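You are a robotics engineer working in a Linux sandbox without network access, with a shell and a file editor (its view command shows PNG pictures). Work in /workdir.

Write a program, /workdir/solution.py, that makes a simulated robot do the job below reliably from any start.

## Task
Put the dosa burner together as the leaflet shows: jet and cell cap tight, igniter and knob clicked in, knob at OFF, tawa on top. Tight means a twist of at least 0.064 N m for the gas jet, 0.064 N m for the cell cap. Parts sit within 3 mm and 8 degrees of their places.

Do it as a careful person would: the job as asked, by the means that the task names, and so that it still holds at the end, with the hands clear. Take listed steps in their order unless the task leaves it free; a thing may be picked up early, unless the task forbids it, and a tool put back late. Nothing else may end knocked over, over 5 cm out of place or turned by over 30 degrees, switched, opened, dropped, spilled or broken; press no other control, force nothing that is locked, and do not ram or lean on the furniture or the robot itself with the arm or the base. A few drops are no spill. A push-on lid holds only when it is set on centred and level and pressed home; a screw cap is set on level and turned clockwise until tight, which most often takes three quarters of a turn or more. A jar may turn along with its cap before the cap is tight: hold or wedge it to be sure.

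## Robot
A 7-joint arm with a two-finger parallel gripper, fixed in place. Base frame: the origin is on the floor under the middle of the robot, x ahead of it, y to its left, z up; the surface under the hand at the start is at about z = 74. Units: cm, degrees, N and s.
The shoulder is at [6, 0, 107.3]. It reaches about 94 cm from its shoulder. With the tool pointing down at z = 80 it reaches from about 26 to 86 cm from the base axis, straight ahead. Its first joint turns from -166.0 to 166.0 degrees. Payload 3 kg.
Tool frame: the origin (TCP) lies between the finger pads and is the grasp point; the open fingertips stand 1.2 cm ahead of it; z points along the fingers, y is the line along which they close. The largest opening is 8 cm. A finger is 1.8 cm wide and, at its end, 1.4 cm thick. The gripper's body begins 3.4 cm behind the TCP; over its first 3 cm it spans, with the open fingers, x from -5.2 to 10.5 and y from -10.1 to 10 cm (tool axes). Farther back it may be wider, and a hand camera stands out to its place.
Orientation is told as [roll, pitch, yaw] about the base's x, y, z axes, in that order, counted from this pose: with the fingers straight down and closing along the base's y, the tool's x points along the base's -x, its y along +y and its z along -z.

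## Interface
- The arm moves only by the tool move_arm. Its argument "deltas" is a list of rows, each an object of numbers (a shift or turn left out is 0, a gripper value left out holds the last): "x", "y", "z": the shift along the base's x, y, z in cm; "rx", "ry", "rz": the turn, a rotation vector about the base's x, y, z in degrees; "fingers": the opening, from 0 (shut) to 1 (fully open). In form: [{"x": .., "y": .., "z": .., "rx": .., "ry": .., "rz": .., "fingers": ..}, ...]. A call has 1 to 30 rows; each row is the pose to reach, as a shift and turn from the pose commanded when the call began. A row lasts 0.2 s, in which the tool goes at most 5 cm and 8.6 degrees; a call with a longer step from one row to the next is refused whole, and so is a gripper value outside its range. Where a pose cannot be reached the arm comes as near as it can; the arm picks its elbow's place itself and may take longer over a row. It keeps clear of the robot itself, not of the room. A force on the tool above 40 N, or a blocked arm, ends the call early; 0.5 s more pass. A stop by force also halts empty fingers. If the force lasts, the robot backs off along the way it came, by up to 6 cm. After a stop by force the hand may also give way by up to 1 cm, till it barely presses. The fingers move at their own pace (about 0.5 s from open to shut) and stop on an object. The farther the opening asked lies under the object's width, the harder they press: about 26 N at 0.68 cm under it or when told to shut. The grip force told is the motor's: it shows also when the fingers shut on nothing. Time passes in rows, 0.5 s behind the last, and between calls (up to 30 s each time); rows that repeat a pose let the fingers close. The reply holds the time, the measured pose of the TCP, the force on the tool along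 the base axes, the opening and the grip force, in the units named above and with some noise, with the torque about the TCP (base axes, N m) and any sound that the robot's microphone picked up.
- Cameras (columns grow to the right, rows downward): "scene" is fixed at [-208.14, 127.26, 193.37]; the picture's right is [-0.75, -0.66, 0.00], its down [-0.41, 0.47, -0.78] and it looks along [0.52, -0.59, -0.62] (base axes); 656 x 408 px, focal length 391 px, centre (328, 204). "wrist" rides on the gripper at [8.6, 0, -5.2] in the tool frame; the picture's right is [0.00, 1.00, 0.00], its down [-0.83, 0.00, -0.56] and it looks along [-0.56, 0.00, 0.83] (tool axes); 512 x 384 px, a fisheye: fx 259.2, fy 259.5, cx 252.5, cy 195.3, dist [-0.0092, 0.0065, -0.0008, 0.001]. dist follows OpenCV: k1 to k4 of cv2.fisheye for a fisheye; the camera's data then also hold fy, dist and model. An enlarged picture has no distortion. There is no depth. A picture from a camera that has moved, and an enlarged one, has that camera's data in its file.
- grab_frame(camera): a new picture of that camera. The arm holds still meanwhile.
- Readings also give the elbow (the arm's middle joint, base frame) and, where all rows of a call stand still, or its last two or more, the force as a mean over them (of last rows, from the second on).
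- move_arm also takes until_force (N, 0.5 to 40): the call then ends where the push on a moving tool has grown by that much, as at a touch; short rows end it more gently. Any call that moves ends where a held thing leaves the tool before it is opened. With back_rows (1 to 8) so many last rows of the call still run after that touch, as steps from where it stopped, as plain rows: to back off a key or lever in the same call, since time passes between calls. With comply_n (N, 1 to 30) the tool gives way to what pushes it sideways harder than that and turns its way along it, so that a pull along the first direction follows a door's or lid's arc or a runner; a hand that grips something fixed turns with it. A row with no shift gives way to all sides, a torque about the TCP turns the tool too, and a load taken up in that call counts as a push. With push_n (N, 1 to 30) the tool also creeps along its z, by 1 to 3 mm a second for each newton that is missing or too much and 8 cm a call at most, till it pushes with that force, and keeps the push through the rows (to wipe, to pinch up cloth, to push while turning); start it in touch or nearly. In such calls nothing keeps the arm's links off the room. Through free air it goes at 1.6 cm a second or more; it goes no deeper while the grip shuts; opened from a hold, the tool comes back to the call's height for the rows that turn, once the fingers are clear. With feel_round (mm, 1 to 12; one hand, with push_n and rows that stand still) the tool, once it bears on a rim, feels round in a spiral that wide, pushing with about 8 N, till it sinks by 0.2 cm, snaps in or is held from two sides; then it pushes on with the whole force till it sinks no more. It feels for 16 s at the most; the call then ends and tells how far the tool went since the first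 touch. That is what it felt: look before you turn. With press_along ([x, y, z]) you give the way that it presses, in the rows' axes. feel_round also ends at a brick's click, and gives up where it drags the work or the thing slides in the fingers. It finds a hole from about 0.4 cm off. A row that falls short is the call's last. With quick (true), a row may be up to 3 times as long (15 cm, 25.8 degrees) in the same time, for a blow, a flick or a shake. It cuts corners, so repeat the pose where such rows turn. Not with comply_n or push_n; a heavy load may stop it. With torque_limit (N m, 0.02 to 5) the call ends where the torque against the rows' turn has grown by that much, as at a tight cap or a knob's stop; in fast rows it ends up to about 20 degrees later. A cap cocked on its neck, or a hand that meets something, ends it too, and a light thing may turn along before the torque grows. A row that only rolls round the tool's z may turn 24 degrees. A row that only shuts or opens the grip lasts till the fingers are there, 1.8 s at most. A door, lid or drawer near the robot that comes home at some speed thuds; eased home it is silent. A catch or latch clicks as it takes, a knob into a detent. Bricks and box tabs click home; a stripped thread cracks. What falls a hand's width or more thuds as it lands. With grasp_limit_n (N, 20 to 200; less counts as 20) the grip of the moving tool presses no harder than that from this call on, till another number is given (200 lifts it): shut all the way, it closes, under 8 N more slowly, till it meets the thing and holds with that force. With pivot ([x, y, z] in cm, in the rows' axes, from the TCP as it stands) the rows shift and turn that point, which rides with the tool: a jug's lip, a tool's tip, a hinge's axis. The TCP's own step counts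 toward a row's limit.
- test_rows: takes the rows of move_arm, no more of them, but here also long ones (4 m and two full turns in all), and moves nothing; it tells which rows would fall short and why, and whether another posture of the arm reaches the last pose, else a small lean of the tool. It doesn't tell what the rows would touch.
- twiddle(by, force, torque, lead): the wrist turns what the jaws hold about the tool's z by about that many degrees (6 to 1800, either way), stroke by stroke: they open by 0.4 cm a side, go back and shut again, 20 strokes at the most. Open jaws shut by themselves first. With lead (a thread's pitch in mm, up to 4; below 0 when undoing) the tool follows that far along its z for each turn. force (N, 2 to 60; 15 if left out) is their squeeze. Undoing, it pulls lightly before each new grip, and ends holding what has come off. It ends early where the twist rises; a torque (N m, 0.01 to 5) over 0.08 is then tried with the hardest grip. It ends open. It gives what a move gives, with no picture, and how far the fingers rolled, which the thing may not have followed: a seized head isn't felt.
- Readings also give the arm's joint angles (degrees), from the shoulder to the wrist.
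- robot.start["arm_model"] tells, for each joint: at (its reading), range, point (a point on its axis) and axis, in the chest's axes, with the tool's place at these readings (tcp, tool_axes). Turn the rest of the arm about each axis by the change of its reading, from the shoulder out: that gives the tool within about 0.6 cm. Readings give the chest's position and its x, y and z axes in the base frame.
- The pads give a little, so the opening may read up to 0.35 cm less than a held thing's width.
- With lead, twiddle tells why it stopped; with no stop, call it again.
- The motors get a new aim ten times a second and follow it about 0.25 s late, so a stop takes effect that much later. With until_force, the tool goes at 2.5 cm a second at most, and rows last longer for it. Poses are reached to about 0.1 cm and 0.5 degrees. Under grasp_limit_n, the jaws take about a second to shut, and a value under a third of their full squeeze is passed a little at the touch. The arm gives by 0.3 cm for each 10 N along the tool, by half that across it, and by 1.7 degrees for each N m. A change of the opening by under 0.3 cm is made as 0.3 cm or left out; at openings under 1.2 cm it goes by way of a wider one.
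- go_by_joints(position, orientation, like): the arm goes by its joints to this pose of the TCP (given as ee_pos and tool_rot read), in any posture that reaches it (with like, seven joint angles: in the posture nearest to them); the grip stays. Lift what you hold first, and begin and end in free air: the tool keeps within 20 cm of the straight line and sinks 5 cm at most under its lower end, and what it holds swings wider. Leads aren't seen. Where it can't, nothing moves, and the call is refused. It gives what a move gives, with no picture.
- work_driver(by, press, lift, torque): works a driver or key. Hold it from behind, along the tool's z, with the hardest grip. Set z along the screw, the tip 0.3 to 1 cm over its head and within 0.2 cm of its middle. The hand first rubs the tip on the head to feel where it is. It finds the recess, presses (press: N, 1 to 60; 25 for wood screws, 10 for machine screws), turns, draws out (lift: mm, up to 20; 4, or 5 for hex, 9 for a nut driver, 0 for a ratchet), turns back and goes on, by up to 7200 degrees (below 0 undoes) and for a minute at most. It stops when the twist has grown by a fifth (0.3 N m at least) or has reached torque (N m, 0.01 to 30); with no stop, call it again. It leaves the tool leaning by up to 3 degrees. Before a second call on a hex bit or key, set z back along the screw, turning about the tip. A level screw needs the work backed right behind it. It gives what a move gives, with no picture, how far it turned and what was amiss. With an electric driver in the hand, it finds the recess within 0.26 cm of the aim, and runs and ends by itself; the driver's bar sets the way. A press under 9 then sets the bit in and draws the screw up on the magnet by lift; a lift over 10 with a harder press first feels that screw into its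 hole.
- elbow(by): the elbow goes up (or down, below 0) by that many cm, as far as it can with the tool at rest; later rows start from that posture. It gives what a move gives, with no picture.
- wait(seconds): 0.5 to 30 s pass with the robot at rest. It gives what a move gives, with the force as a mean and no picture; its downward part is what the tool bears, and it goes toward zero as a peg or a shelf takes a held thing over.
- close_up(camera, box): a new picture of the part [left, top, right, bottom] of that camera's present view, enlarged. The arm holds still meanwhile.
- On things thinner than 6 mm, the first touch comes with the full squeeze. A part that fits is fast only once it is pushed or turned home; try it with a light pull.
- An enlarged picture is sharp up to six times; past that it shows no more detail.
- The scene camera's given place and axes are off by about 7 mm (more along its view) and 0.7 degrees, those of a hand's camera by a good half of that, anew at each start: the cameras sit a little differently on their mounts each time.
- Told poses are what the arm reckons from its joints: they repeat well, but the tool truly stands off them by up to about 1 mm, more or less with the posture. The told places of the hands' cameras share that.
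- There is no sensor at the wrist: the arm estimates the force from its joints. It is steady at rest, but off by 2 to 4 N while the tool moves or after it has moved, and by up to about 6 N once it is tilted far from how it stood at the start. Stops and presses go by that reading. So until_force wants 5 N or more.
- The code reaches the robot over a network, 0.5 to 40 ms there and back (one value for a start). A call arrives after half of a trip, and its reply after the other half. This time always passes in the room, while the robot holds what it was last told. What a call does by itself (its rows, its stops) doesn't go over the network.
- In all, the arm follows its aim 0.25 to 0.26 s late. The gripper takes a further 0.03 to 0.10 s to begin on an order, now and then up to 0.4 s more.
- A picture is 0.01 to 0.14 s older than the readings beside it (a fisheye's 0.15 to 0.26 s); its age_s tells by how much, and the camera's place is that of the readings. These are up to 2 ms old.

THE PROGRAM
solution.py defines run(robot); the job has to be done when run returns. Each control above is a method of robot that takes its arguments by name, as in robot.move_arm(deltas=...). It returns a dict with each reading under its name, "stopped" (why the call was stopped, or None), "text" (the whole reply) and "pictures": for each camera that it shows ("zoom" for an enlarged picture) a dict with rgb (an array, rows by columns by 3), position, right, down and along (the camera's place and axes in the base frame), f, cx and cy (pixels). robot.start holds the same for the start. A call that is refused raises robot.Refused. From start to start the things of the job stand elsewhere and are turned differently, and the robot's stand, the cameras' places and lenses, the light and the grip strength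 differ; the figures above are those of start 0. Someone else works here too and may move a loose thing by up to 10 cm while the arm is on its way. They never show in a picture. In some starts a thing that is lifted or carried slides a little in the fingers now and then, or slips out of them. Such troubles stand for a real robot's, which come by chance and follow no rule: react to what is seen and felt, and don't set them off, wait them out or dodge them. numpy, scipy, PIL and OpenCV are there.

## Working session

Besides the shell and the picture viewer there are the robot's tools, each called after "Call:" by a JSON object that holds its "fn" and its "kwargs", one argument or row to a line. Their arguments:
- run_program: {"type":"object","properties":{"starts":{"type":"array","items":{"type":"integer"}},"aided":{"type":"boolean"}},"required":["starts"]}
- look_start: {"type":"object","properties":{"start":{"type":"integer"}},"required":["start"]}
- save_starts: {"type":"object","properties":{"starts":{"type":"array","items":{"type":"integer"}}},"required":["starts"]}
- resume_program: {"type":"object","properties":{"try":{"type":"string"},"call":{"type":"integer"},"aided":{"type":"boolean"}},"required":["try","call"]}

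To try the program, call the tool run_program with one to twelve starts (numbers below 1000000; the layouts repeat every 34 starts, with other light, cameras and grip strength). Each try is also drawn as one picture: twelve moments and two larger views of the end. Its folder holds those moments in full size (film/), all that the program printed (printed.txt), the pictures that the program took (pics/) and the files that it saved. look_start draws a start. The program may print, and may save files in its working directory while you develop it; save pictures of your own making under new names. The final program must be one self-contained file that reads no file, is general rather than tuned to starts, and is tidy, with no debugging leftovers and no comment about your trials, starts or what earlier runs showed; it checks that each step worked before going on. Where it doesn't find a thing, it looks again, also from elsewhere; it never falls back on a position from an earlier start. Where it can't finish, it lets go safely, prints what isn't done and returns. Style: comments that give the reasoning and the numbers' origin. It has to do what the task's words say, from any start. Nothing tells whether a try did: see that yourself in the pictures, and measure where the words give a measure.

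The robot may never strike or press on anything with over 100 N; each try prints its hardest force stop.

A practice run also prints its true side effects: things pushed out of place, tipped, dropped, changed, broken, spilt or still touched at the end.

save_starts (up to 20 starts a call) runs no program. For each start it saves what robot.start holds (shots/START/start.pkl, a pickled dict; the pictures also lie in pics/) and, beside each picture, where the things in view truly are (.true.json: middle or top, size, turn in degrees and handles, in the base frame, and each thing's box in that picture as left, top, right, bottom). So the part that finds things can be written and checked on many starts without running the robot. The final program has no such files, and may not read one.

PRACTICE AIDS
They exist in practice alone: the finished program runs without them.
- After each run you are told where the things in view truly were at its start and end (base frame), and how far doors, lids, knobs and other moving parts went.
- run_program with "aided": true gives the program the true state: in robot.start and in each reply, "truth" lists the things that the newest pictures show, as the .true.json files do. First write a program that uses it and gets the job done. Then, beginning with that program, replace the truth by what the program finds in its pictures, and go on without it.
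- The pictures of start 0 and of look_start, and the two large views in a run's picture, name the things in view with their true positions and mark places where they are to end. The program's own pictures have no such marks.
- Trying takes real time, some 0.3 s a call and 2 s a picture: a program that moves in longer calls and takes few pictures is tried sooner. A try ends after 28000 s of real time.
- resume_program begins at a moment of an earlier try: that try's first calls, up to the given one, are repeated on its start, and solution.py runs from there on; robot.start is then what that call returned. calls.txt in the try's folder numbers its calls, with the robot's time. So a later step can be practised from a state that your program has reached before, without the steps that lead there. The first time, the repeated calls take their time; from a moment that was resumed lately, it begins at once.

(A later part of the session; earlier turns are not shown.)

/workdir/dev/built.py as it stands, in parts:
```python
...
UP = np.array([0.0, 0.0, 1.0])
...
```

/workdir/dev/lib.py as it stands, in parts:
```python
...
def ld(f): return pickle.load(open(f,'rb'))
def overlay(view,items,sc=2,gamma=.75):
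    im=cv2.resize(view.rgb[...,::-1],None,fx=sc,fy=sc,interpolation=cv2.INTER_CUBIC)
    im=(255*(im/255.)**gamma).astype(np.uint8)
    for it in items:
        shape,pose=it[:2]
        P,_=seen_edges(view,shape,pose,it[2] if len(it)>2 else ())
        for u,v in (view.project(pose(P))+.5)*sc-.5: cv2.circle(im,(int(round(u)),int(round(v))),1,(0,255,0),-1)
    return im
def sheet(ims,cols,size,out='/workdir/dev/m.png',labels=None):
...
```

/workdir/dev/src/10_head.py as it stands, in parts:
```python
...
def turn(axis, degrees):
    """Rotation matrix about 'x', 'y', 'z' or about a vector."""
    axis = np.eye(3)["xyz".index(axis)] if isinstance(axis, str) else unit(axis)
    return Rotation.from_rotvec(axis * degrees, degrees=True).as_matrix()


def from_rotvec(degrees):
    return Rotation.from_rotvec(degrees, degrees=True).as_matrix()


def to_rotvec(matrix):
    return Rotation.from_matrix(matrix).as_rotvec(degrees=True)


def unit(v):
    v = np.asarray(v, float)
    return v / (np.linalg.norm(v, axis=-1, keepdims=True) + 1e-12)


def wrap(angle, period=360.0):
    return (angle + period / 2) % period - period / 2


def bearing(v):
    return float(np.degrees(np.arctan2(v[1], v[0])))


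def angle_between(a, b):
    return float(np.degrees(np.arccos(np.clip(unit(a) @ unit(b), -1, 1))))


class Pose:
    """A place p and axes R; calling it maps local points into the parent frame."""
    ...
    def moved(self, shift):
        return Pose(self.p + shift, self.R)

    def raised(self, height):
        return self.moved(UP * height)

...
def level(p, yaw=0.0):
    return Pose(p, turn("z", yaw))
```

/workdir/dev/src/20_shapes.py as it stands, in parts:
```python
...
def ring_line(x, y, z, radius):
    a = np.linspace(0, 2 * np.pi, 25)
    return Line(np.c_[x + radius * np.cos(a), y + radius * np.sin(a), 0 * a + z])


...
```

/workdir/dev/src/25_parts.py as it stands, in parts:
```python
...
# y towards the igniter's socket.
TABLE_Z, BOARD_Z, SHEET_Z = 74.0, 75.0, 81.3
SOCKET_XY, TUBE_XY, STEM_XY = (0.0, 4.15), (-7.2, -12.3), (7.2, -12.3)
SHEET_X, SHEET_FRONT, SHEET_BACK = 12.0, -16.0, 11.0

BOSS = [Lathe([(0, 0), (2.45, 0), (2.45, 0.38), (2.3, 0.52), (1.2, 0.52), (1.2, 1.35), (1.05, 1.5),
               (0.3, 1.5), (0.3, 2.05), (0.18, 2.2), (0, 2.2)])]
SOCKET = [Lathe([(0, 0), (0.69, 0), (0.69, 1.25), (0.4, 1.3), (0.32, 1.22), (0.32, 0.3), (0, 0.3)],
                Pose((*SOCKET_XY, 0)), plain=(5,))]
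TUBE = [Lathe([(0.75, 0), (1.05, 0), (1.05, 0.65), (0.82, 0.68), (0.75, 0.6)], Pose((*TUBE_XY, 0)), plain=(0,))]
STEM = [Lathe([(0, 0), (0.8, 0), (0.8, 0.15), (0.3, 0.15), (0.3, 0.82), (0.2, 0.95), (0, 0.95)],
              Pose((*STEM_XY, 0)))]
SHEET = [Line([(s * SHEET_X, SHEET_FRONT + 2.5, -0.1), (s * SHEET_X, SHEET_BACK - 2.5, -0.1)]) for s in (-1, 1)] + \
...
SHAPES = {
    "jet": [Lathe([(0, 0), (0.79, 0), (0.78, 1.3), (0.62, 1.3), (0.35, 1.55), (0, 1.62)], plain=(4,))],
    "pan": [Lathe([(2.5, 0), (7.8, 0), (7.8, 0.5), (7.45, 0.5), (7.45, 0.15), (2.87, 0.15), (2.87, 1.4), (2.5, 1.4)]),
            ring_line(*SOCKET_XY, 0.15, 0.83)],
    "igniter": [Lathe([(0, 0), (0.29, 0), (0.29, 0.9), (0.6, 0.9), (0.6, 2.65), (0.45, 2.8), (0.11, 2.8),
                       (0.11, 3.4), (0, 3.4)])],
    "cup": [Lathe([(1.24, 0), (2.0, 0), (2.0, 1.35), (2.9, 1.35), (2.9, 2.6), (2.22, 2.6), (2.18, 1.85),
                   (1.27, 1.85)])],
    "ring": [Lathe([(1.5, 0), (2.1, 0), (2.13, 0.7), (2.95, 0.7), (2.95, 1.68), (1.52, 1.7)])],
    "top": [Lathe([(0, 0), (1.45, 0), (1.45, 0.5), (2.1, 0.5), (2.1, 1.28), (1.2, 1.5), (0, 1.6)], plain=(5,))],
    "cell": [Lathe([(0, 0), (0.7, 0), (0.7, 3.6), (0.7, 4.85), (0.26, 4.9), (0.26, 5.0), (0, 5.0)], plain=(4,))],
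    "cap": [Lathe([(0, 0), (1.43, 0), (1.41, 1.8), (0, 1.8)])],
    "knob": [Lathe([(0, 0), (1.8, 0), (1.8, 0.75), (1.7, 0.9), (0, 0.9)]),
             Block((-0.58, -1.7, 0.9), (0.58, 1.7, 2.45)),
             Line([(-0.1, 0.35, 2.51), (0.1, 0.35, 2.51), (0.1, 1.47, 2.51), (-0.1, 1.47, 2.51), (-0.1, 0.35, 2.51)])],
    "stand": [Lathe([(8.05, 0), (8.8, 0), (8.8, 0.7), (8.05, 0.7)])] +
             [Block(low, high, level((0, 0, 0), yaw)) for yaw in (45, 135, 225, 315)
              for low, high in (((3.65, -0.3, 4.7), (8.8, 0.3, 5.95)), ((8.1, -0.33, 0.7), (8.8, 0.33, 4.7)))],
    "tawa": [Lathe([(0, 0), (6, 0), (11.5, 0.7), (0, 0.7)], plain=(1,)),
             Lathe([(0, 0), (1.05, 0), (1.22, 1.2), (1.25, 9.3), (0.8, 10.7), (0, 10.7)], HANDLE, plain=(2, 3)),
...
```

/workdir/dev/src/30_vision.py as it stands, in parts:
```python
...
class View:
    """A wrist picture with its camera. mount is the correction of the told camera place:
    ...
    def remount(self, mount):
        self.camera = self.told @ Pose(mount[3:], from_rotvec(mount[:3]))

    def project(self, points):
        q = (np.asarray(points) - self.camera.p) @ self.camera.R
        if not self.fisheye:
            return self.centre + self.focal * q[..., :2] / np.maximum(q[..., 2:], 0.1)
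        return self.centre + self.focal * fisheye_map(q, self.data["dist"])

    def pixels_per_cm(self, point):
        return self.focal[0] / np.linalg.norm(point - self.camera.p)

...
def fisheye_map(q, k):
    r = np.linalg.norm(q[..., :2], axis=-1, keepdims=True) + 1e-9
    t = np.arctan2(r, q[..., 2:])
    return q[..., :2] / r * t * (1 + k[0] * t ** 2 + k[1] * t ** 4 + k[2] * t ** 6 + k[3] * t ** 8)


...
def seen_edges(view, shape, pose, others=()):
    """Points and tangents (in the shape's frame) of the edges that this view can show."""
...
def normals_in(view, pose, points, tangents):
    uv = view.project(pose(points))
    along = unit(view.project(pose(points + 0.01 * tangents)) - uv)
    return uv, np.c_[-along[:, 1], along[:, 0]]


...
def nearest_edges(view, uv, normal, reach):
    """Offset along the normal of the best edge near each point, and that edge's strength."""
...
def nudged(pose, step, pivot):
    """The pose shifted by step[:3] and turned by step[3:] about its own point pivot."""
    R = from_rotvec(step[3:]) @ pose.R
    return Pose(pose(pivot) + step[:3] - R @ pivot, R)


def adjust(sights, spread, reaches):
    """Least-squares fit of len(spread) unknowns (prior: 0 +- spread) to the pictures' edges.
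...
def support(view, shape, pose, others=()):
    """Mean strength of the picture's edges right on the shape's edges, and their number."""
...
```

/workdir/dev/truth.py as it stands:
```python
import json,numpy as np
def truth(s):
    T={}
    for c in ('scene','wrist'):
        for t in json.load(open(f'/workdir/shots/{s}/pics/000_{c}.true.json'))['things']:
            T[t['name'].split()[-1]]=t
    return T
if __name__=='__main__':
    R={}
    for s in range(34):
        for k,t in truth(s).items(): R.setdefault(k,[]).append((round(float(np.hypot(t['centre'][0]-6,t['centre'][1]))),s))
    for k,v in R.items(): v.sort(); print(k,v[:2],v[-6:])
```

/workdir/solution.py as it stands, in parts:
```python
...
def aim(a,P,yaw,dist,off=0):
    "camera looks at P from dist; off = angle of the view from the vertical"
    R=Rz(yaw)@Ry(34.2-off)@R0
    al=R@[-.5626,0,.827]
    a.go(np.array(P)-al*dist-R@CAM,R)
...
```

View /workdir/dev/m.png

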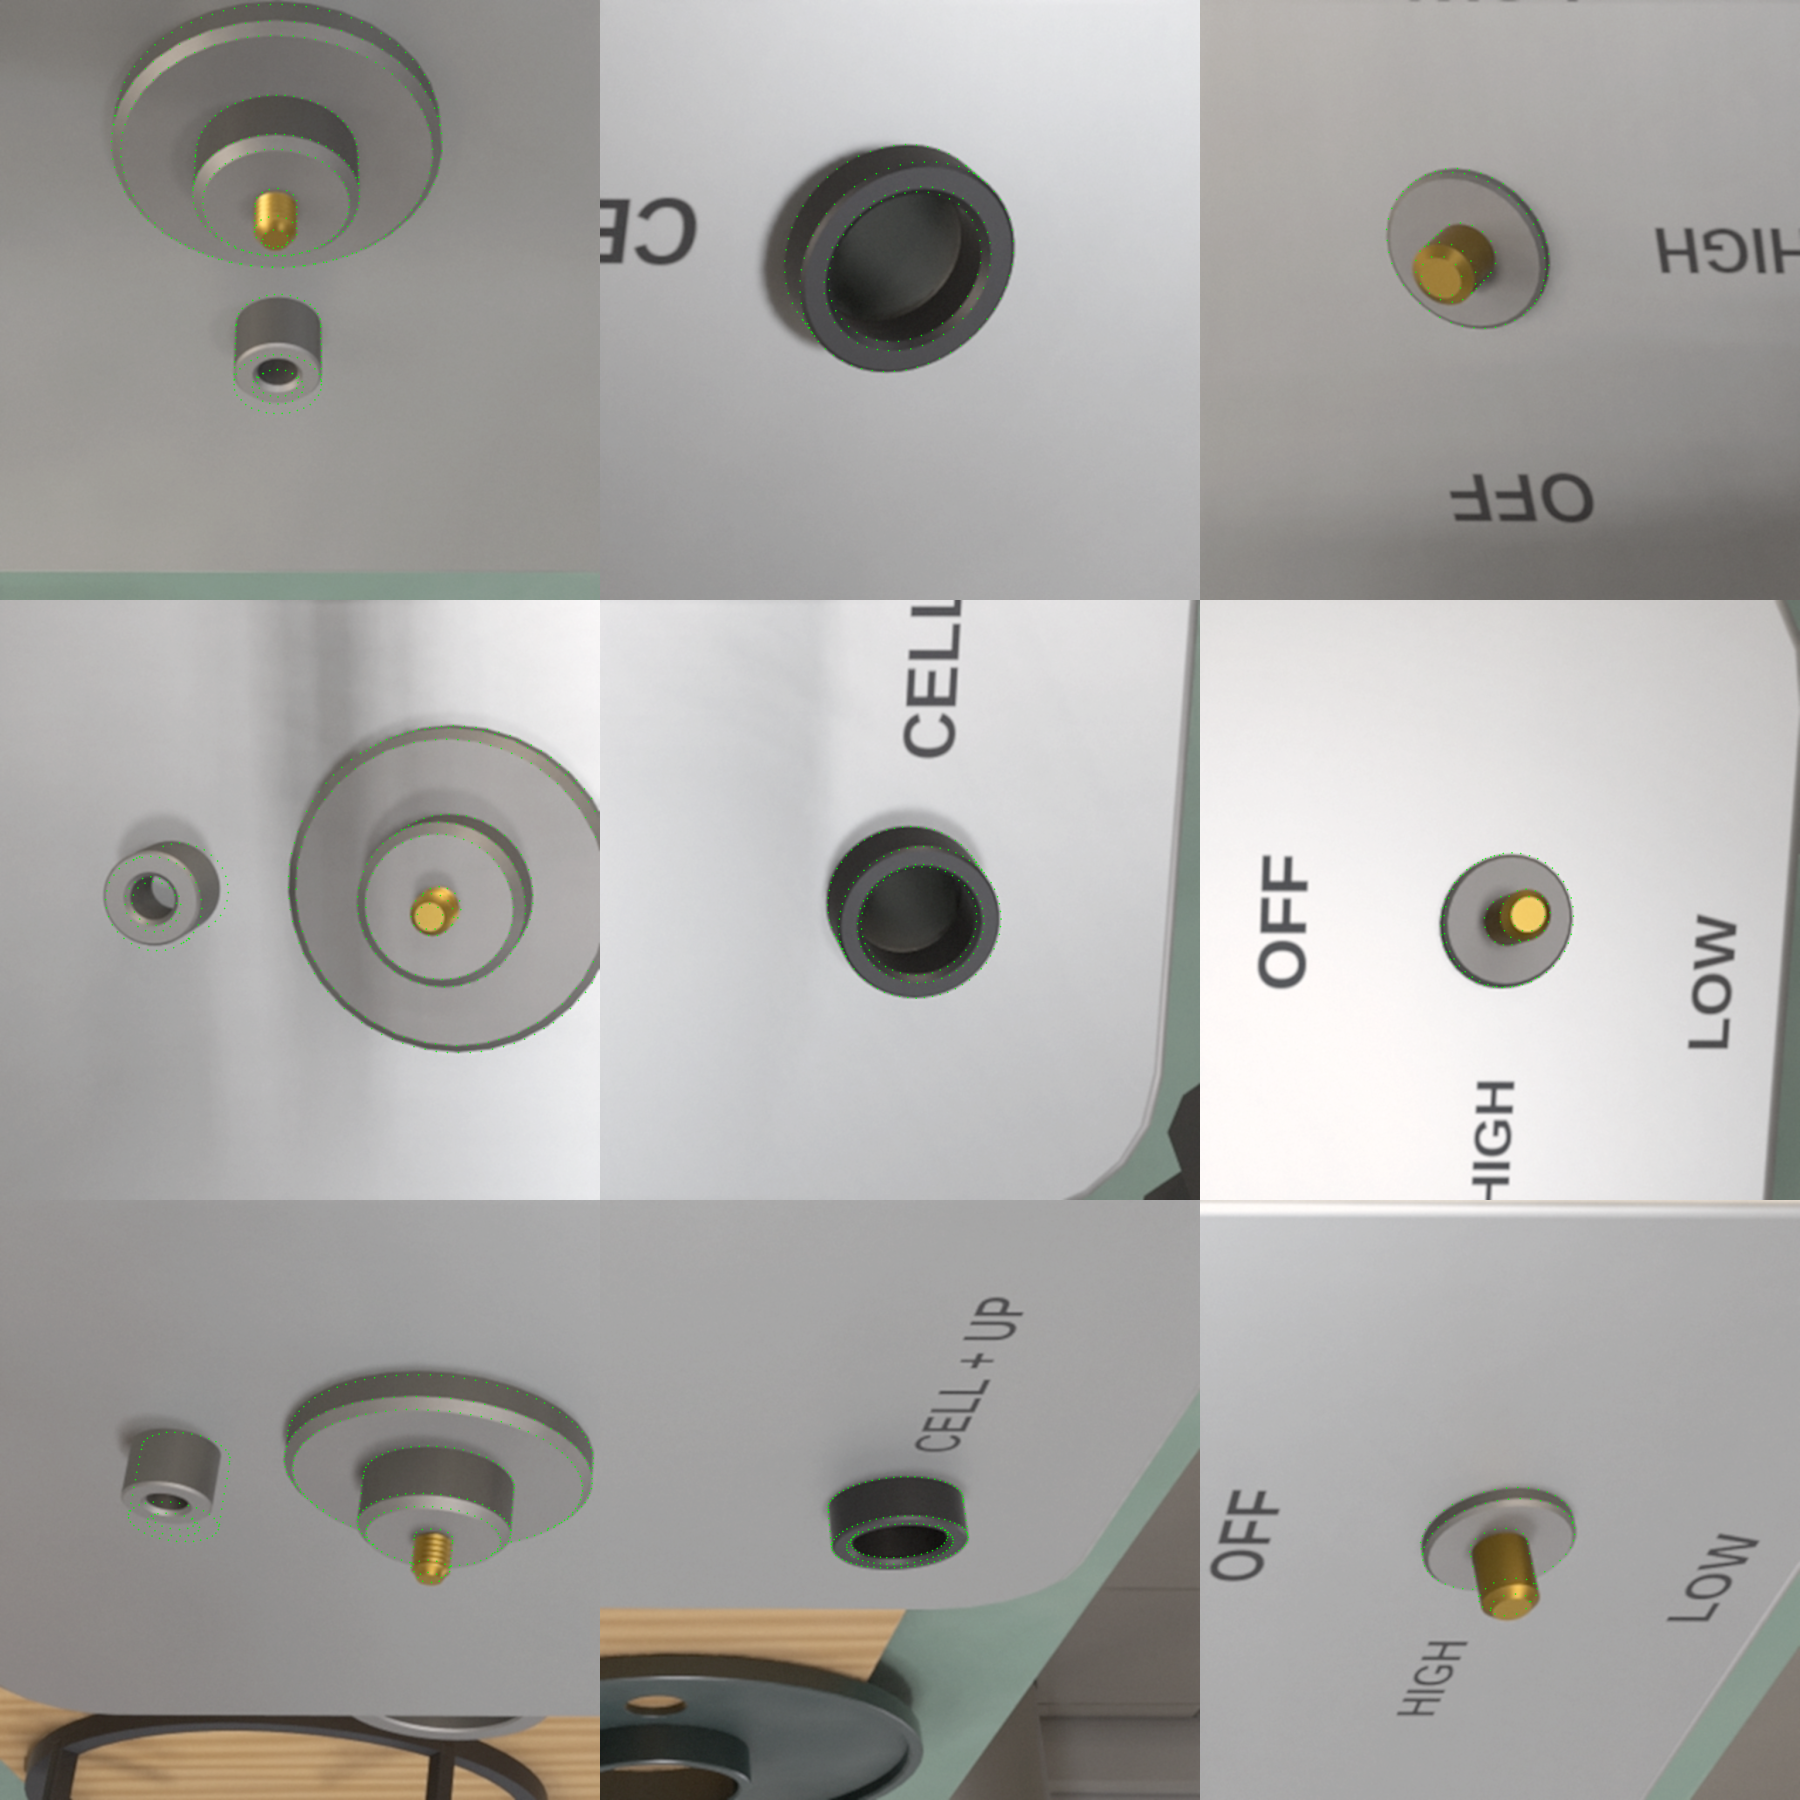

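```bash
cd /workdir; cat > dev/rims.py <<'E'
from lib import *
def rimfit(obs,shape,k,reaches=(.12,.08,.05,.04)):
    """obs: list of (view,pose); k: which solid"""
    L=shape[k]
    for (r,z) in L.rims:
        d=np.zeros(2); n=0
        for reach in reaches:
            J=[];R=[];Wt=[]
            for v,pose in obs:
                P,T=seen_edges(v,shape,pose); q=L.back(P)
                sel=(abs(np.hypot(q[:,0],q[:,1])-r)<1e-6)&(abs(q[:,2]-z)<1e-6)
                if sel.sum()<3: continue
                q=q[sel];T=T[sel]; rad=unit(q*[1,1,0]); f=lambda d:L.at(q+rad*d[0]+UP*d[1])
                uv,nm=normals_in(v,pose,f(d),T); ppc=v.pixels_per_cm(pose(f(d).mean(0)))
                o,s=nearest_edges(v,uv,nm,max(1.5,reach*ppc))
                J.append(np.c_[[np.sum((v.project(pose(f(d+.01*e)))-uv)*nm,1)/.01/ppc for e in np.eye(2)]].T);R.append(o/ppc);Wt.append(s**2)
            if not J: break
            J=np.vstack(J);R=np.concatenate(R);Wt=np.concatenate(Wt);dd=np.zeros(2)
            for _ in range(5):
                w=Wt/(1+((R-J@dd)/(reach/2))**2)**2; dd=np.linalg.solve(J.T@(J*w[:,None])+.02*np.eye(2),J.T@(w*R))
            d+=dd;n=len(R)
        if n: print(f'   ({r:.2f},{z:.2f}) -> ({r+d[0]:.3f},{z+d[1]:.3f}) n={n} w={w.mean():.2f}')
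E
sed -i 's/(0.0, 4.15), (-7.2, -12.3), (7.2, -12.3)/(0.0, 4.25), (-7.2, -12.3), (7.2, -12.3)/; s/(0.69, 1.25), (0.4, 1.3), (0.32, 1.22)/(0.69, 1.1), (0.4, 1.15), (0.32, 1.07)/' dev/src/25_parts.py
cat > dev/t8.py <<'E'
from rims import *
from truth import truth
D='runs/007_start0/'
m0=np.array([-0.271,0.041,-0.243,0.404,-0.068,0.925])
V={(i,k):View(ld(f'{D}b{i}_{k}.pkl'),m0) for i in range(8) for k in ('c','cell','knob')}
B0=level((50.522,40.783,81.3),-44.82)
def sights(x):
    B=level(B0.p+x[:3],B0.yaw+x[3]); out=[]
    for (i,k),v in V.items():
        v.remount(m0+x[4:10])
        if k=='c': out+=[(v,BOSS,B,()),(v,SOCKET,B@Pose((*x[14:16],0)),())]
        else: out.append((v,TUBE,B@Pose((*x[10:12],0)),()) if k=='cell' else (v,STEM,B@Pose((*x[12:14],0)),()))
    return out
x=adjust(sights,[1,1,1,2]+[.5]*6+[.3]*6,[.15,.1,.07,.05,.05,.04])
print('body',B0.p+x[:3],B0.yaw+x[3],'mount',m0+x[4:10],x[10:]); m=m0+x[4:10]
for n,S in (('boss',BOSS),('socket',SOCKET),('tube',TUBE),('stem',STEM)):
    print(n); rimfit([(v,p) for v,s,p,_ in sights(x) if s is S],S,0)
B=level(B0.p+x[:3],B0.yaw+x[3])
A=[View(ld(f'{D}b{i}_all.pkl'),m) for i in range(8)]
for L in SHEET: print(L.corners[0],adjust(lambda y:[(v,[L],B@Pose(y),()) for v in A],[1,1,1],[.6,.4,.2,.1]))
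T=truth(0); E='runs/008_start0/'
F={'pan':[D+'pan%d'%i for i in range(3)],'cup':[D+'cup%d'%i for i in range(3)],'ring':[D+'ring%d'%i for i in range(3)],'top':[D+'top%d'%i for i in range(3)],
   'jet':[E+'jet0',E+'jet1'],'cap':[E+'cap0',E+'cap1'],'knob':[E+'knob%d'%i for i in (0,2)],'cell':[E+'cell0',E+'cell1'],'stand':[E+'stand0',E+'stand1'],'igniter':[E+'igniter0',E+'igniter1'],'tawa':[E+'tawa0',E+'tawa1',E+'handle0',E+'handle1']}
ims=[]
for n,fs in F.items():
    vs=[View(ld(f+'.pkl'),m) for f in fs]; t=T[n]; P=level((*t['centre'][:2],75),t['yaw'])
    if n=='tawa': P=P@Pose((-6.6,0,0))
    if n=='igniter': P=level(t['centre'],t['yaw'])@Pose((0,0,0),turn('y',-90))@Pose((0,0,-1.7))
    f=lambda y:nudged(P,np.r_[y[:3],0,0,y[3]],np.zeros(3))
    y=adjust(lambda y:[(v,SHAPES[n],f(y),()) for v in vs],[.5,.5,.03,2],[.2,.15,.1,.07,.05])
    print(n,y,[round(support(v,SHAPES[n],f(y))[0],2) for v in vs]); rimfit([(v,f(y)) for v in vs],SHAPES[n],0)
    ims.append(overlay(vs[1],[(SHAPES[n],f(y))]))
ims.append(overlay(vs[3],[(SHAPES[n],f(y))]))
sheet(ims,4,480)
E
python3 dev/t8.py
```

```text
body [50.538 40.789 81.252] -44.94777851685413 mount [-0.241  0.025 -0.143  0.41  -0.061  0.956] [-0.009 -0.027  0.003 -0.031  0.015  0.012]
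boss
   (2.45,0.00) -> (2.457,-0.018) n=272 w=0.40
   (2.45,0.38) -> (2.443,0.393) n=615 w=0.37
   (2.30,0.52) -> (2.295,0.560) n=634 w=0.30
   (1.20,0.52) -> (1.208,0.574) n=237 w=0.38
   (1.20,1.35) -> (1.199,1.379) n=458 w=0.32
   (1.05,1.50) -> (1.050,1.553) n=410 w=0.26
   (0.30,1.50) -> (0.299,1.598) n=67 w=0.40
   (0.30,2.05) -> (0.293,2.092) n=112 w=0.31
   (0.18,2.20) -> (0.200,2.231) n=71 w=0.34
socket
   (0.69,0.00) -> (0.683,-0.021) n=139 w=0.30
   (0.69,1.10) -> (0.700,0.953) n=271 w=0.27
   (0.40,1.15) -> (0.382,1.004) n=155 w=0.31
   (0.32,1.07) -> (0.333,0.909) n=120 w=0.40
tube
   (1.05,0.00) -> (1.052,-0.006) n=252 w=0.50
   (1.05,0.65) -> (1.051,0.642) n=487 w=0.40
   (0.82,0.68) -> (0.804,0.694) n=379 w=0.39
   (0.75,0.60) -> (0.755,0.570) n=334 w=0.29
stem
   (0.80,0.00) -> (0.805,-0.011) n=203 w=0.55
   (0.80,0.15) -> (0.801,0.123) n=345 w=0.38
   (0.30,0.15) -> (0.303,0.185) n=78 w=0.49
   (0.30,0.82) -> (0.299,0.859) n=130 w=0.45
   (0.20,0.95) -> (0.202,0.974) n=86 w=0.43
[-12.  -13.5  -0.1] [ 0.092  0.005 -0.07 ]
[ 12.  -13.5  -0.1] [ 0.032  0.001 -0.109]
[ -9.5 -16.   -0.1] [-0.004  0.033 -0.108]
[-9.5 11.  -0.1] [ 0.    -0.114 -0.034]
pan [-0.106  0.022  0.063 -0.255] [0.53, 0.47, 0.4]
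   (2.50,0.00) -> (2.486,-0.051) n=79 w=0.36
   (7.80,0.00) -> (7.790,-0.007) n=76 w=0.31
   (7.80,0.50) -> (7.777,0.568) n=270 w=0.23
   (7.45,0.50) -> (7.425,0.493) n=270 w=0.25
   (7.45,0.15) -> (7.368,0.229) n=196 w=0.29
   (2.87,0.15) -> (2.881,0.258) n=89 w=0.46
   (2.87,1.40) -> (2.828,1.259) n=196 w=0.24
   (2.50,1.40) -> (2.484,1.235) n=171 w=0.31
cup [0.019 0.107 0.001 0.   ] [0.65, 0.56, 0.55]
   (1.24,0.00) -> (1.274,-0.042) n=69 w=0.21
   (2.00,0.00) -> (2.001,0.104) n=70 w=0.48
   (2.90,1.35) -> (2.903,1.509) n=114 w=0.29
   (2.90,2.60) -> (2.901,2.598) n=269 w=0.30
   (2.22,2.60) -> (2.232,2.544) n=270 w=0.33
   (2.18,1.85) -> (2.227,1.922) n=155 w=0.33
   (1.27,1.85) -> (1.268,1.845) n=198 w=0.36
ring [-0.059  0.114  0.008  0.   ] [0.73, 0.64, 0.49]
   (1.50,0.00) -> (1.467,0.075) n=90 w=0.42
   (2.10,0.00) -> (2.001,0.010) n=33 w=0.38
   (2.95,0.70) -> (2.951,0.786) n=112 w=0.44
   (2.95,1.68) -> (2.947,1.676) n=270 w=0.42
   (1.52,1.70) -> (1.542,1.684) n=268 w=0.26
top [-0.043  0.069  0.034  0.   ] [0.48, 0.71, 0.43]
   (1.45,0.00) -> (1.461,0.039) n=33 w=0.24
   (2.10,0.50) -> (2.106,0.590) n=124 w=0.31
   (2.10,1.28) -> (2.100,1.279) n=270 w=0.32
jet [-0.114  0.076 -0.06   0.039] [0.68, 0.58]
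   (0.79,0.00) -> (0.748,0.105) n=59 w=0.33
   (0.78,1.30) -> (0.776,1.303) n=118 w=0.37
   (0.62,1.30) -> (0.632,1.290) n=83 w=0.33
cap [ 0.051  0.106 -0.029  0.022] [0.69, 0.69]
   (1.43,0.00) -> (1.426,0.067) n=89 w=0.19
   (1.41,1.80) -> (1.404,1.797) n=177 w=0.53
knob [0.024 0.144 0.004 0.657] [0.72, 0.57]
   (1.80,0.00) -> (1.773,0.010) n=76 w=0.55
   (1.80,0.75) -> (1.788,0.869) n=138 w=0.49
   (1.70,0.90) -> (1.698,0.886) n=149 w=0.36
cell [0.057 0.16  0.024 0.001] [0.66, 0.66]
   (0.70,0.00) -> (0.653,0.076) n=50 w=0.05
   (0.70,3.60) -> (0.702,3.639) n=50 w=0.62
   (0.70,4.85) -> (0.699,4.844) n=93 w=0.46
   (0.26,5.00) -> (0.267,4.999) n=33 w=0.53
stand [-0.107  0.037 -0.031  0.453] [0.56, 0.62]
   (8.05,0.00) -> (8.165,-0.086) n=109 w=0.29
   (8.80,0.00) -> (8.821,-0.025) n=65 w=0.68
   (8.80,0.70) -> (8.812,0.738) n=162 w=0.25
   (8.05,0.70) -> (8.086,0.721) n=170 w=0.26
igniter [-0.091  0.054 -0.04  -0.782] [0.7, 0.72]
   (0.29,0.00) -> (0.207,0.003) n=20 w=0.36
   (0.29,0.90) -> (0.285,0.899) n=8 w=0.77
   (0.60,0.90) -> (0.614,0.904) n=45 w=0.62
   (0.60,2.65) -> (0.601,2.646) n=50 w=0.23
   (0.45,2.80) -> (0.453,2.794) n=44 w=0.39
   (0.11,2.80) -> (0.124,2.799) n=5 w=0.23
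   (0.11,3.40) -> (0.039,3.377) n=13 w=0.43
tawa [-0.038  0.046  0.049 -0.126] [0.69, 0.47, 0.61, 0.41]
   (11.50,0.70) -> (11.476,0.882) n=186 w=0.17
```

View /workdir/dev/m.png

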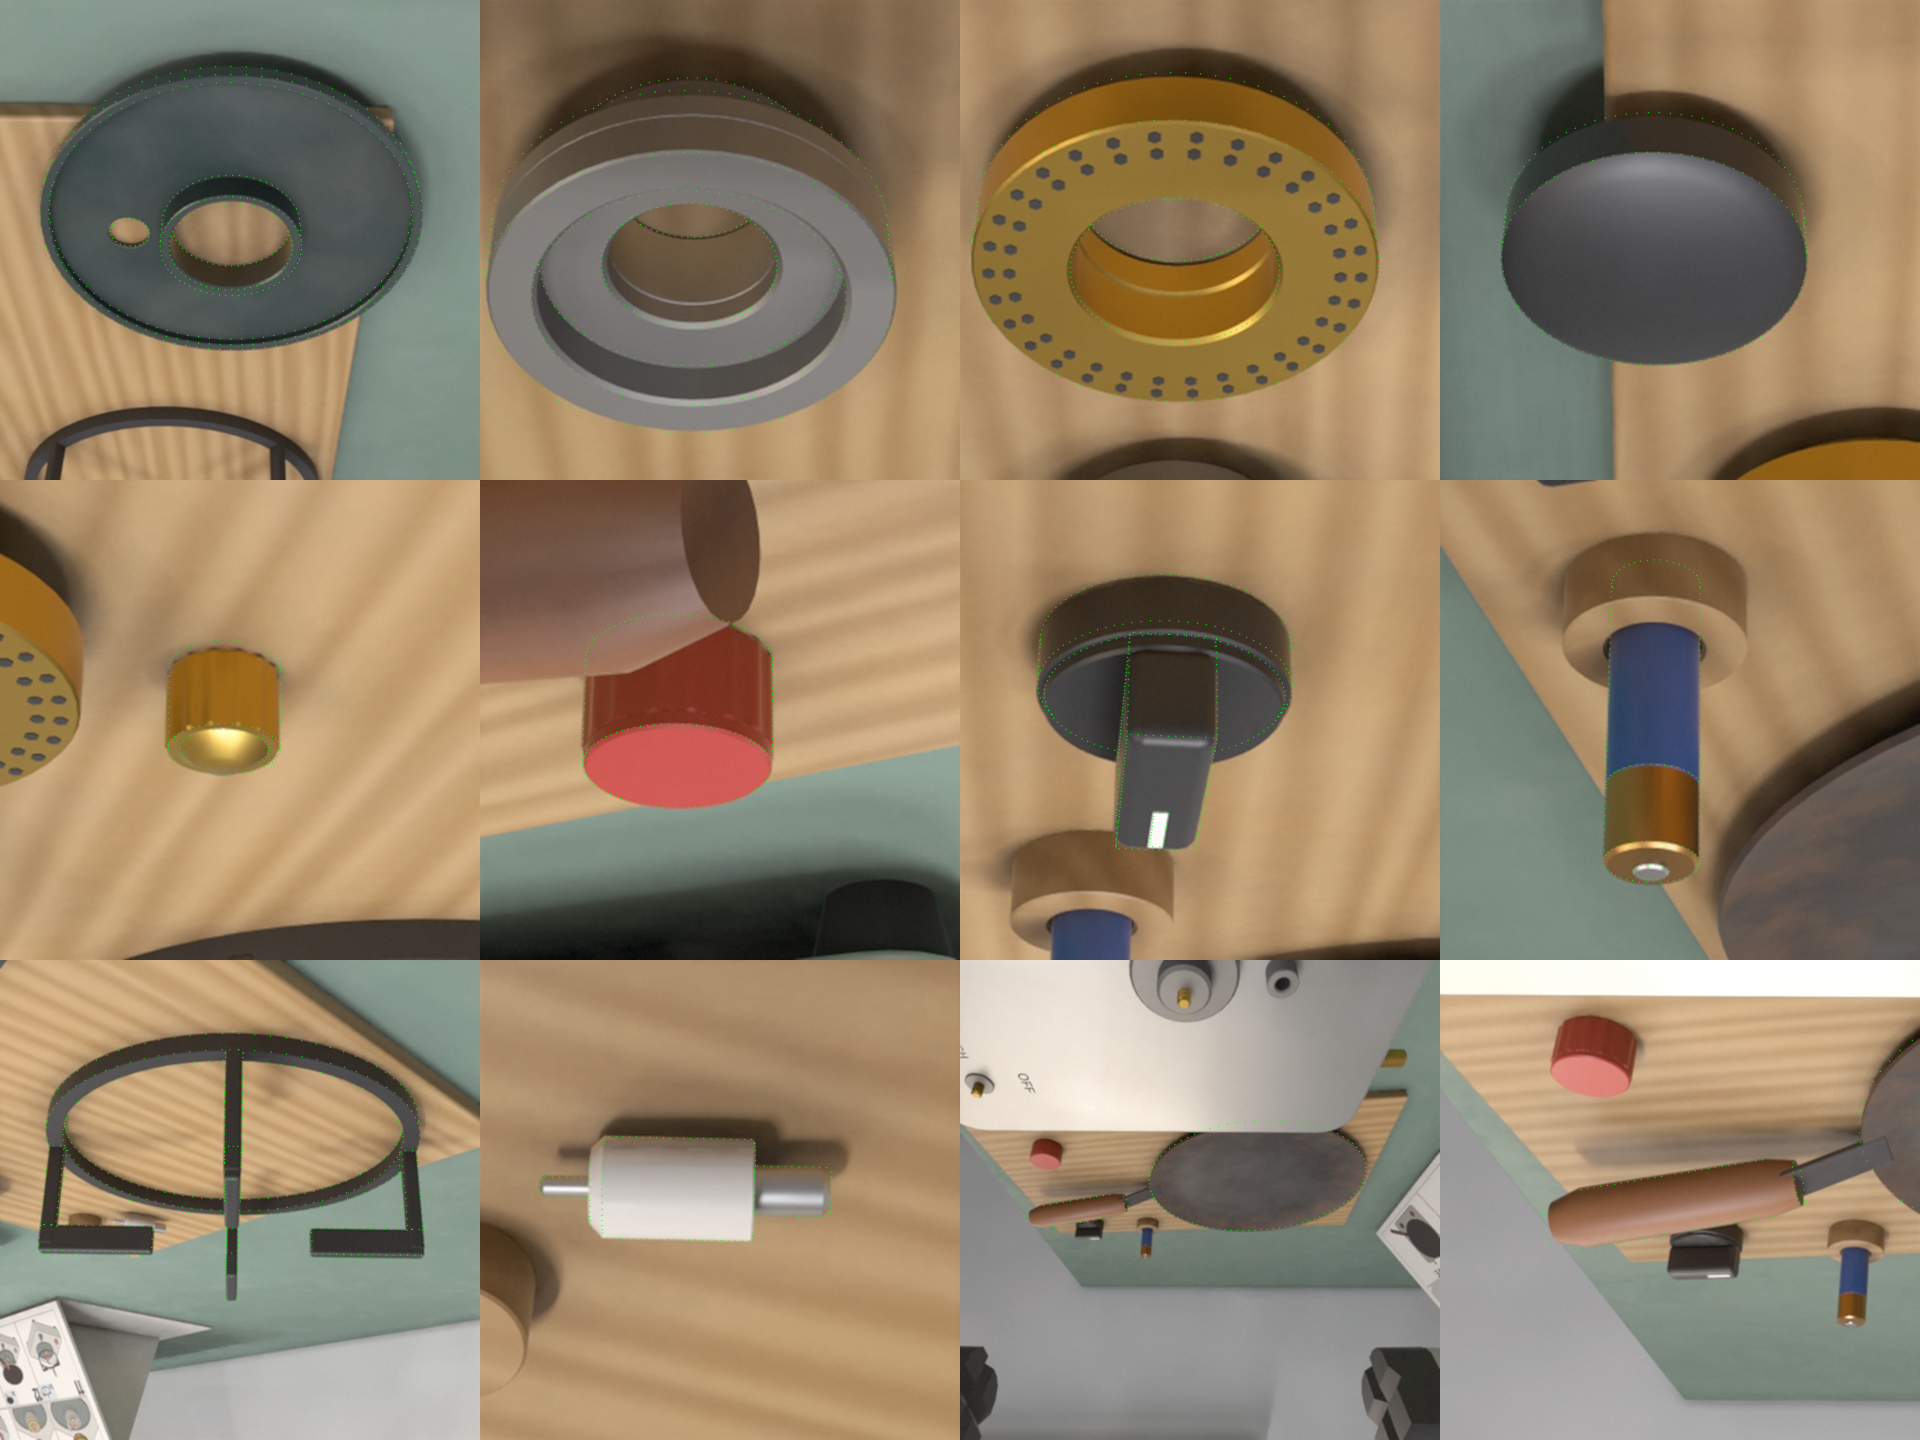

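```bash
cd /workdir; python3 - <<'E'
import re
s=open('dev/src/25_parts.py').read()
rep=[("74.0, 75.0, 81.3","74.0, 75.0, 81.25"),("(-7.2, -12.3), (7.2, -12.3)","(-7.2, -12.33), (7.2, -12.33)"),("12.0, -16.0, 11.0","12.0, -16.0, 10.95"),
("(2.45, 0.38), (2.3, 0.52), (1.2, 0.52), (1.2, 1.35), (1.05, 1.5),","(2.45, 0.4), (2.3, 0.56), (1.2, 0.56), (1.2, 1.39), (1.05, 1.56),"),
("(0.3, 1.5), (0.3, 2.05), (0.18, 2.2), (0, 2.2)","(0.3, 1.56), (0.3, 2.1), (0.2, 2.24), (0, 2.24)"),
("(0.69, 1.1), (0.4, 1.15), (0.32, 1.07), (0.32, 0.3), (0, 0.3)","(0.69, 0.95), (0.39, 1.0), (0.33, 0.92), (0.33, 0.05), (0, 0.05)"),
("(0.82, 0.68), (0.75, 0.6)","(0.81, 0.69), (0.75, 0.58)"),
("(0.8, 0.15), (0.3, 0.15), (0.3, 0.82), (0.2, 0.95), (0, 0.95)","(0.8, 0.13), (0.3, 0.17), (0.3, 0.86), (0.2, 0.98), (0, 0.98)"),
("(0.79, 0), (0.78, 1.3), (0.62, 1.3), (0.35, 1.55), (0, 1.62)","(0.78, 0.02), (0.78, 1.26), (0.63, 1.26), (0.35, 1.5), (0, 1.57)"),
("(7.8, 0.5), (7.45, 0.5), (7.45, 0.15), (2.87, 0.15), (2.87, 1.4), (2.5, 1.4)","(7.8, 0.6), (7.43, 0.57), (7.4, 0.3), (2.87, 0.3), (2.85, 1.33), (2.5, 1.31)"),
("ring_line(*SOCKET_XY, 0.15, 0.83)","ring_line(*SOCKET_XY, 0.3, 0.83)"),
("(0, 0), (0.29, 0), (0.29, 0.9)","(0, 0), (0.21, 0), (0.29, 0.1), (0.29, 0.9)"),
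("(1.24, 0), (2.0, 0), (2.0, 1.35), (2.9, 1.35), (2.9, 2.6), (2.22, 2.6), (2.18, 1.85),","(1.26, 0), (2.0, 0.08), (2.0, 1.5), (2.9, 1.5), (2.9, 2.6), (2.23, 2.56), (2.2, 1.9),"),
("(1.27, 1.85)","(1.27, 1.86)"),
("(1.5, 0), (2.1, 0), (2.13, 0.7), (2.95, 0.7), (2.95, 1.68), (1.52, 1.7)","(1.48, 0.05), (2.0, 0), (2.15, 0.78), (2.95, 0.78), (2.95, 1.68), (1.53, 1.69)"),
("(1.45, 0.5), (2.1, 0.5), (2.1, 1.28)","(1.45, 0.6), (2.1, 0.6), (2.1, 1.3)"),
("(1.43, 0), (1.41, 1.8), (0, 1.8)","(1.43, 0.03), (1.41, 1.78), (0, 1.78)"),
("(0, 0), (1.8, 0), (1.8, 0.75), (1.7, 0.9), (0, 0.9)","(0, 0), (1.78, 0), (1.79, 0.85), (1.68, 0.9), (0, 0.9)"),
("(-0.58, -1.7, 0.9), (0.58, 1.7, 2.45)","(-0.56, -1.66, 1.0), (0.56, 1.66, 2.42)"),
("(8.05, 0), (8.8, 0), (8.8, 0.7), (8.05, 0.7)","(8.1, 0), (8.8, 0), (8.8, 0.7), (8.1, 0.7)"),
("(11.5, 0.7), (0, 0.7)","(11.5, 0.85), (0, 0.85)"),
]
for a,b in rep:
    assert a in s,a
    s=s.replace(a,b)
open('dev/src/25_parts.py','w').write(s)
E
cat > dev/src/50_arm.py <<'E'

# ---------------------------------------------------------------- the arm

SHOULDER = np.array([6.0, 0.0, 107.3])
TIP = 1.2                   # the fingertips stand this far ahead of the TCP
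FULL_WIDTH = 8.0
# The wrist camera in the tool frame, as the robot's description gives it.
CAMERA = Pose((8.6, 0, -5.2), np.column_stack([(0, 1, 0), (-0.827, 0, -0.562), (-0.562, 0, 0.827)]))


class Trouble(Exception):
    """A step did not go as it should."""


def azimuth(p):
    return bearing(p - SHOULDER)


def tool_pose(p, yaw, pitch=0.0):
    """Fingers down, the camera behind them as seen along yaw; pitch > 0 points them ahead."""
    return Pose(p, turn("z", yaw) @ turn("y", -pitch) @ TOOL_DOWN)


def lean_and_yaw(pose):
    """Splits a tool pose into its lean off the vertical (rotation vector) and its yaw. The yaw
    is counted so that it never crosses the last joint's stop, 225 degrees left of the arm."""
    z = pose.R[:, 2]
    lean = unit(np.cross(-UP, z)) * angle_between(-UP, z)
    yaw = bearing(-(from_rotvec(lean).T @ pose.R)[:, 0])
    middle = azimuth(pose.p) + 45
    return lean, middle + wrap(yaw - middle)


def stretch(pose):
    """Distance from shoulder to wrist. By the arm model the wrist lies 20.7 behind the TCP and
    8.8 beside the tool's axis, and the elbow is straight at 71.9."""
    d = pose((0, 0, -20.7)) - SHOULDER
    along = d @ pose.R[:, 2]
    return float(np.hypot(along, np.sqrt(d @ d - along ** 2) - 8.8))


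def reachable(pose):
    twist = lean_and_yaw(pose)[1] - azimuth(pose.p)     # the last joint allows -119 to 209
    return stretch(pose) < 71.0 and -100 < twist < 190


class Arm:
    """Turns goals in the base frame into calls, and keeps the latest readings."""

    def __init__(self, robot):
        self.robot = robot
        self.mount = np.zeros(6)
        self.read(robot.start)
        self.aim = self.tool        # the pose last commanded, from which rows count

    def read(self, reply):
        self.reply = reply
        R = Rotation.from_euler("xyz", reply["tool_rot"], degrees=True).as_matrix() @ TOOL_DOWN
        self.tool = Pose(reply["ee_pos"], R)
        self.width = reply["width"]
        self.force = np.array(reply.get("mean force", reply["contact_force"]), float)
        return reply

    def call(self, name, **arguments):
        """A control that leaves the arm at a pose of its own choosing."""
        reply = self.read(getattr(self.robot, name)(**arguments))
        self.aim = self.tool
        return reply

    def follow(self, poses, width=None, **options):
        """One row for each pose. Returns why the arm stopped early, or None."""
        for first in range(0, len(poses), 20):      # 20 rows stay under half a turn
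            batch = poses[first:first + 20]
            rows = [dict(zip(("x", "y", "z", "rx", "ry", "rz"),
                             map(float, np.r_[p.p - self.aim.p, to_rotvec(p.R @ self.aim.R.T)]))) for p in batch]
            if width is not None:
                for row in rows:
                    row["fingers"] = float(np.clip(width / FULL_WIDTH, 0, 1))
            reply = self.read(self.robot.move_arm(deltas=rows, **options))
            self.aim = batch[-1]
            if reply["stopped"] or "out of reach" in reply["text"]:
                self.aim = self.tool
                return reply["stopped"] or "out of reach"
            if "push_n" in options or "comply_n" in options:
                self.aim = self.tool
        return None

    def path(self, start, goal, speed, ease=True, pivot=(0, 0, 0)):
        """Rows along a straight line of the tool's point pivot; speed in cm/s."""
        (lean0, yaw0), (lean1, yaw1) = lean_and_yaw(start), lean_and_yaw(goal)
        a, b = start(pivot), goal(pivot)
        degrees = abs(yaw1 - yaw0) + np.linalg.norm(lean1 - lean0)
        rows = max(np.linalg.norm(b - a) / (0.2 * speed), degrees / min(7.5, 0.6 * speed), 1)
        n = int(np.ceil(rows * (1.25 if ease else 1)))
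        pace = np.minimum(1, np.minimum(np.arange(n) + 0.5, n - 0.5 - np.arange(n)) / (0.2 * n)) if ease else np.ones(n)
        poses = []
        for s in np.cumsum(pace) / pace.sum():
            R = from_rotvec(lean0 + s * (lean1 - lean0)) @ turn("z", yaw0 + s * (yaw1 - yaw0)) @ TOOL_DOWN
            poses.append(Pose(a + s * (b - a) - R @ pivot, R))
        return poses

    def move(self, *goals, speed=22.0, width=None, pivot=(0, 0, 0)):
        """Through free air, by way of all goals."""
        poses = []
        for goal in goals:
            poses += self.path(poses[-1] if poses else self.aim, goal, speed, pivot=pivot)
        why = self.follow(poses, width)
        if why:
            raise Trouble(f"the arm stopped on its way: {why}")

    def settle(self):
        """Lets the arm come to rest and takes out what is left of its lag."""
        goal = self.aim
        self.wait()
        if np.linalg.norm(self.tool.p - goal.p) > 0.02 or np.linalg.norm(to_rotvec(self.tool.R @ goal.R.T)) > 0.25:
            self.aim = self.tool
            self.follow([goal] * 3)

    def wait(self, seconds=0.5):
        return self.read(self.robot.wait(seconds=seconds))

    def lower(self, distance, force, speed=0.8):
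        """Straight down till the push has grown by force. True if it did."""
        return bool(self.follow(self.path(self.aim, self.aim.raised(-distance), speed, ease=False), until_force=force))

    def grip(self, width, **options):
        self.follow([self.aim] * 3, width, **options)

    def picture(self):
        picture = self.robot.grab_frame(camera="wrist")["pictures"]["wrist"]
        return View(picture, self.mount, self.tool, self.width)

    def close_up(self, points, margin):
        """An enlarged picture that holds these points and margin cm round them."""
        lens = self.robot.start["pictures"]["wrist"]
        camera = self.tool @ CAMERA @ Pose(self.mount[3:], from_rotvec(self.mount[:3]))
        q = camera.inv()(np.reshape(points, (-1, 3)))
        uv = np.array([lens["cx"], lens["cy"]]) + lens["f"] * fisheye_map(q, lens["dist"])
        pad = (margin * lens["f"] / np.linalg.norm(q, axis=1))[:, None]
        size = np.array(lens["rgb"].shape[1::-1])
        low, high = (uv - pad).min(0), (uv + pad).max(0)
        half = np.clip((high - low).max() / 2, 40, 180)     # 80 px give the sixfold that is still sharp
        middle = np.clip((low + high) / 2, half, size - half)
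        box = [int(v) for v in np.r_[middle - half, middle + half]]
        picture = self.robot.close_up(camera="wrist", box=box)["pictures"]["zoom"]
        return View(picture, self.mount, self.tool, self.width)

E
cat > dev/dbg.py <<'E'

# ---- DEV ONLY
import pickle, os
_N=[0]
def show(view,items,name):
    im=cv2.resize(view.rgb[...,::-1],None,fx=1.5,fy=1.5,interpolation=cv2.INTER_CUBIC)
    im=(255*(im/255.)**.8).astype(np.uint8)
    for it in items:
        P,_=seen_edges(view,it[0],it[1],it[2] if len(it)>2 else ())
        for u,v in (view.project(it[1](P))+.5)*1.5-.5: cv2.circle(im,(int(round(u)),int(round(v))),1,(0,255,0),-1)
    _N[0]+=1; cv2.imwrite(f'd{_N[0]:03d}_{name}.jpg',im)
def keep(view,name,**extra):
    pickle.dump(dict(pic=view.data,tool=(view.tool.p,view.tool.R),width=view.width,**extra),open(name+'.pkl','wb'))
def true_pose(t):
    n=t['name'].split()[-1]; z=t['foot_top_z'][0]
    P=level((*t['centre'][:2],z),t['yaw'])
    if n=='tawa': P=P@Pose((-6.6,0,0))
    if n=='body': P=level(P((0,1.42,SHEET_Z-z)),t['yaw'])
    if n=='igniter' and t['tilt']>45: P=level(t['centre'],t['yaw'])@Pose((0,0,0),turn('y',-90))@Pose((0,0,-1.7))
    return P
def truths(reply): return {t['name'].split()[-1]:t for t in reply['truth']}
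def brief(r):
    return ' | '.join(l for l in r['text'].split('\n') if not l.startswith(('chest','elbow','joints allow','joint angles')))
np.set_printoptions(suppress=True,precision=3,linewidth=200)
E
cat > dev/exp1.py <<'E'
BODY=BOSS+SOCKET+TUBE+STEM
def calib(arm,B0):
    views=[]
    for dy,pitch,h in ((0,0,13),(-70,0,13),(70,0,13),(0,-25,24),(140,0,13)):
        T=tool_pose(np.zeros(3),B0.yaw+90+dy,pitch); cam=T@CAMERA
        c=B0((0,-6,0)); ax=unit(cam.R@[0,-.12,1])
        arm.move(T.moved(c-ax*(h+7)/-ax[2]-cam.p)); arm.wait()
        v=arm.close_up(B0([(0,4.25,0),(*TUBE_XY,0),(*STEM_XY,0)]),2); views.append(v); keep(v,f'cal{len(views)}')
    def sights(x):
        for v in views: v.remount(x[4:])
        return [(v,BODY,level(B0.p+x[:3],B0.yaw+x[3]),()) for v in views]
    x=adjust(sights,[1,1,.3,2,.5,.5,.5,.5,.5,.9],[1,.8,.6,.4,.3,.2,.15,.1,.07,.05,.05])
    arm.mount=x[4:]; print('calib',x,[round(support(*s)[0],2) for s in sights(x)])
    for s in sights(x): show(s[0],[s[1:]],'cal')
    return level(B0.p+x[:3],B0.yaw+x[3])
def fit(view,shape,pose,spread,reaches,others=(),pivot=np.zeros(3)):
    x=adjust(lambda x:[(view,shape,nudged(pose,x,pivot),others)],spread,reaches)
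    P=nudged(pose,x,pivot); return P,x,round(support(view,shape,P,others)[0],2)
E_=1e-4
def run(robot):
    arm=Arm(robot); T=truths(robot.start)
    B=calib(arm,true_pose(T['body'])); print('body',B.p,B.yaw)
    yaw=B.yaw+90
    arm.move(tool_pose(B((0,-7,6)),yaw),tool_pose(B((0,-7,2)),yaw),width=0); arm.settle(); print(brief(arm.reply))
    print(arm.lower(1.5,5,0.4),brief(arm.reply)); print(brief(arm.wait())); print(arm.tool.p[2]-B.p[2])
    arm.move(tool_pose(B((0,-7,12)),yaw),width=4)
    J=true_pose(T['jet'])
    arm.move(tool_pose(np.r_[J.p[:2],93],yaw),tool_pose(J.p+[0,0,11],yaw)); arm.settle()
    v=arm.close_up(J.p,2); J,x,s=fit(v,SHAPES['jet'],J,[.5,.5,E_,E_,E_,E_],[.3,.2,.1,.05,.05]); print('jet',x,s); show(v,[(SHAPES['jet'],J)],'jet')
    G=tool_pose(J.p+[0,0,TIP+.25],yaw)
    arm.move(G.raised(2),width=2.6); arm.move(G,speed=3); arm.settle(); print(brief(arm.reply))
    arm.grip(0); print(brief(arm.reply)); print(brief(arm.wait()))
    H=arm.tool.inv()@J
    def inhand(tag):
        v=arm.close_up([(arm.tool@H).p,(arm.tool@H).p-[0,0,2]],1.5); keep(v,tag)
        for sp in ([.3,.3,E_,E_,E_,E_],[.3,.3,.3,E_,E_,E_],[.3,.3,.3,4,4,E_]):
            P,x,s=fit(v,SHAPES['jet'],arm.tool@H,sp,[.2,.1,.05,.03,.03]); print(tag,(arm.tool.inv()@P).p,x,s)
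        show(v,[(SHAPES['jet'],P)],tag); return v
    print(H.p); inhand('h0')
    arm.move(G.raised(14)); 
    hover=tool_pose(B((0,0,2.24+1.5+TIP+.25)),yaw)
    arm.move(hover.raised(5),hover); arm.settle(); v=inhand('h1')
    P,x,s=fit(v,BOSS+SOCKET,B,[.5,.5,E_,E_,E_,E_],[.2,.1,.05,.03]); print('boss',x,s); show(v,[(BOSS+SOCKET,P)],'boss')
    arm.move(hover.raised(-1.2),speed=3); arm.settle(); print(brief(arm.reply))
    print(arm.lower(1.3,5,0.4),brief(arm.reply)); print(brief(arm.wait())); print('jet foot',(arm.tool@H).p-B.p)
    for i in range(3):
        print(brief(arm.call('twiddle',by=360,force=15,torque=0.08,lead=1.0)))
        print(arm.reply['text'])
        if i==0: show(arm.close_up(B((0,0,2)),2),[],'tw')
    arm.move(arm.aim.raised(5),width=3); arm.wait(); v=arm.close_up(B((0,0,2)),2)
    P,x,s=fit(v,SHAPES['jet'],B.raised(1.7),[.1,.1,.5,E_,E_,E_],[.3,.2,.1,.05,.03]); print('jet',P.p-B.p,s); show(v,[(SHAPES['jet'],P)],'done')
E
cat dev/src/*.py dev/dbg.py dev/exp1.py > solution.py
```

```text
(no output)
```

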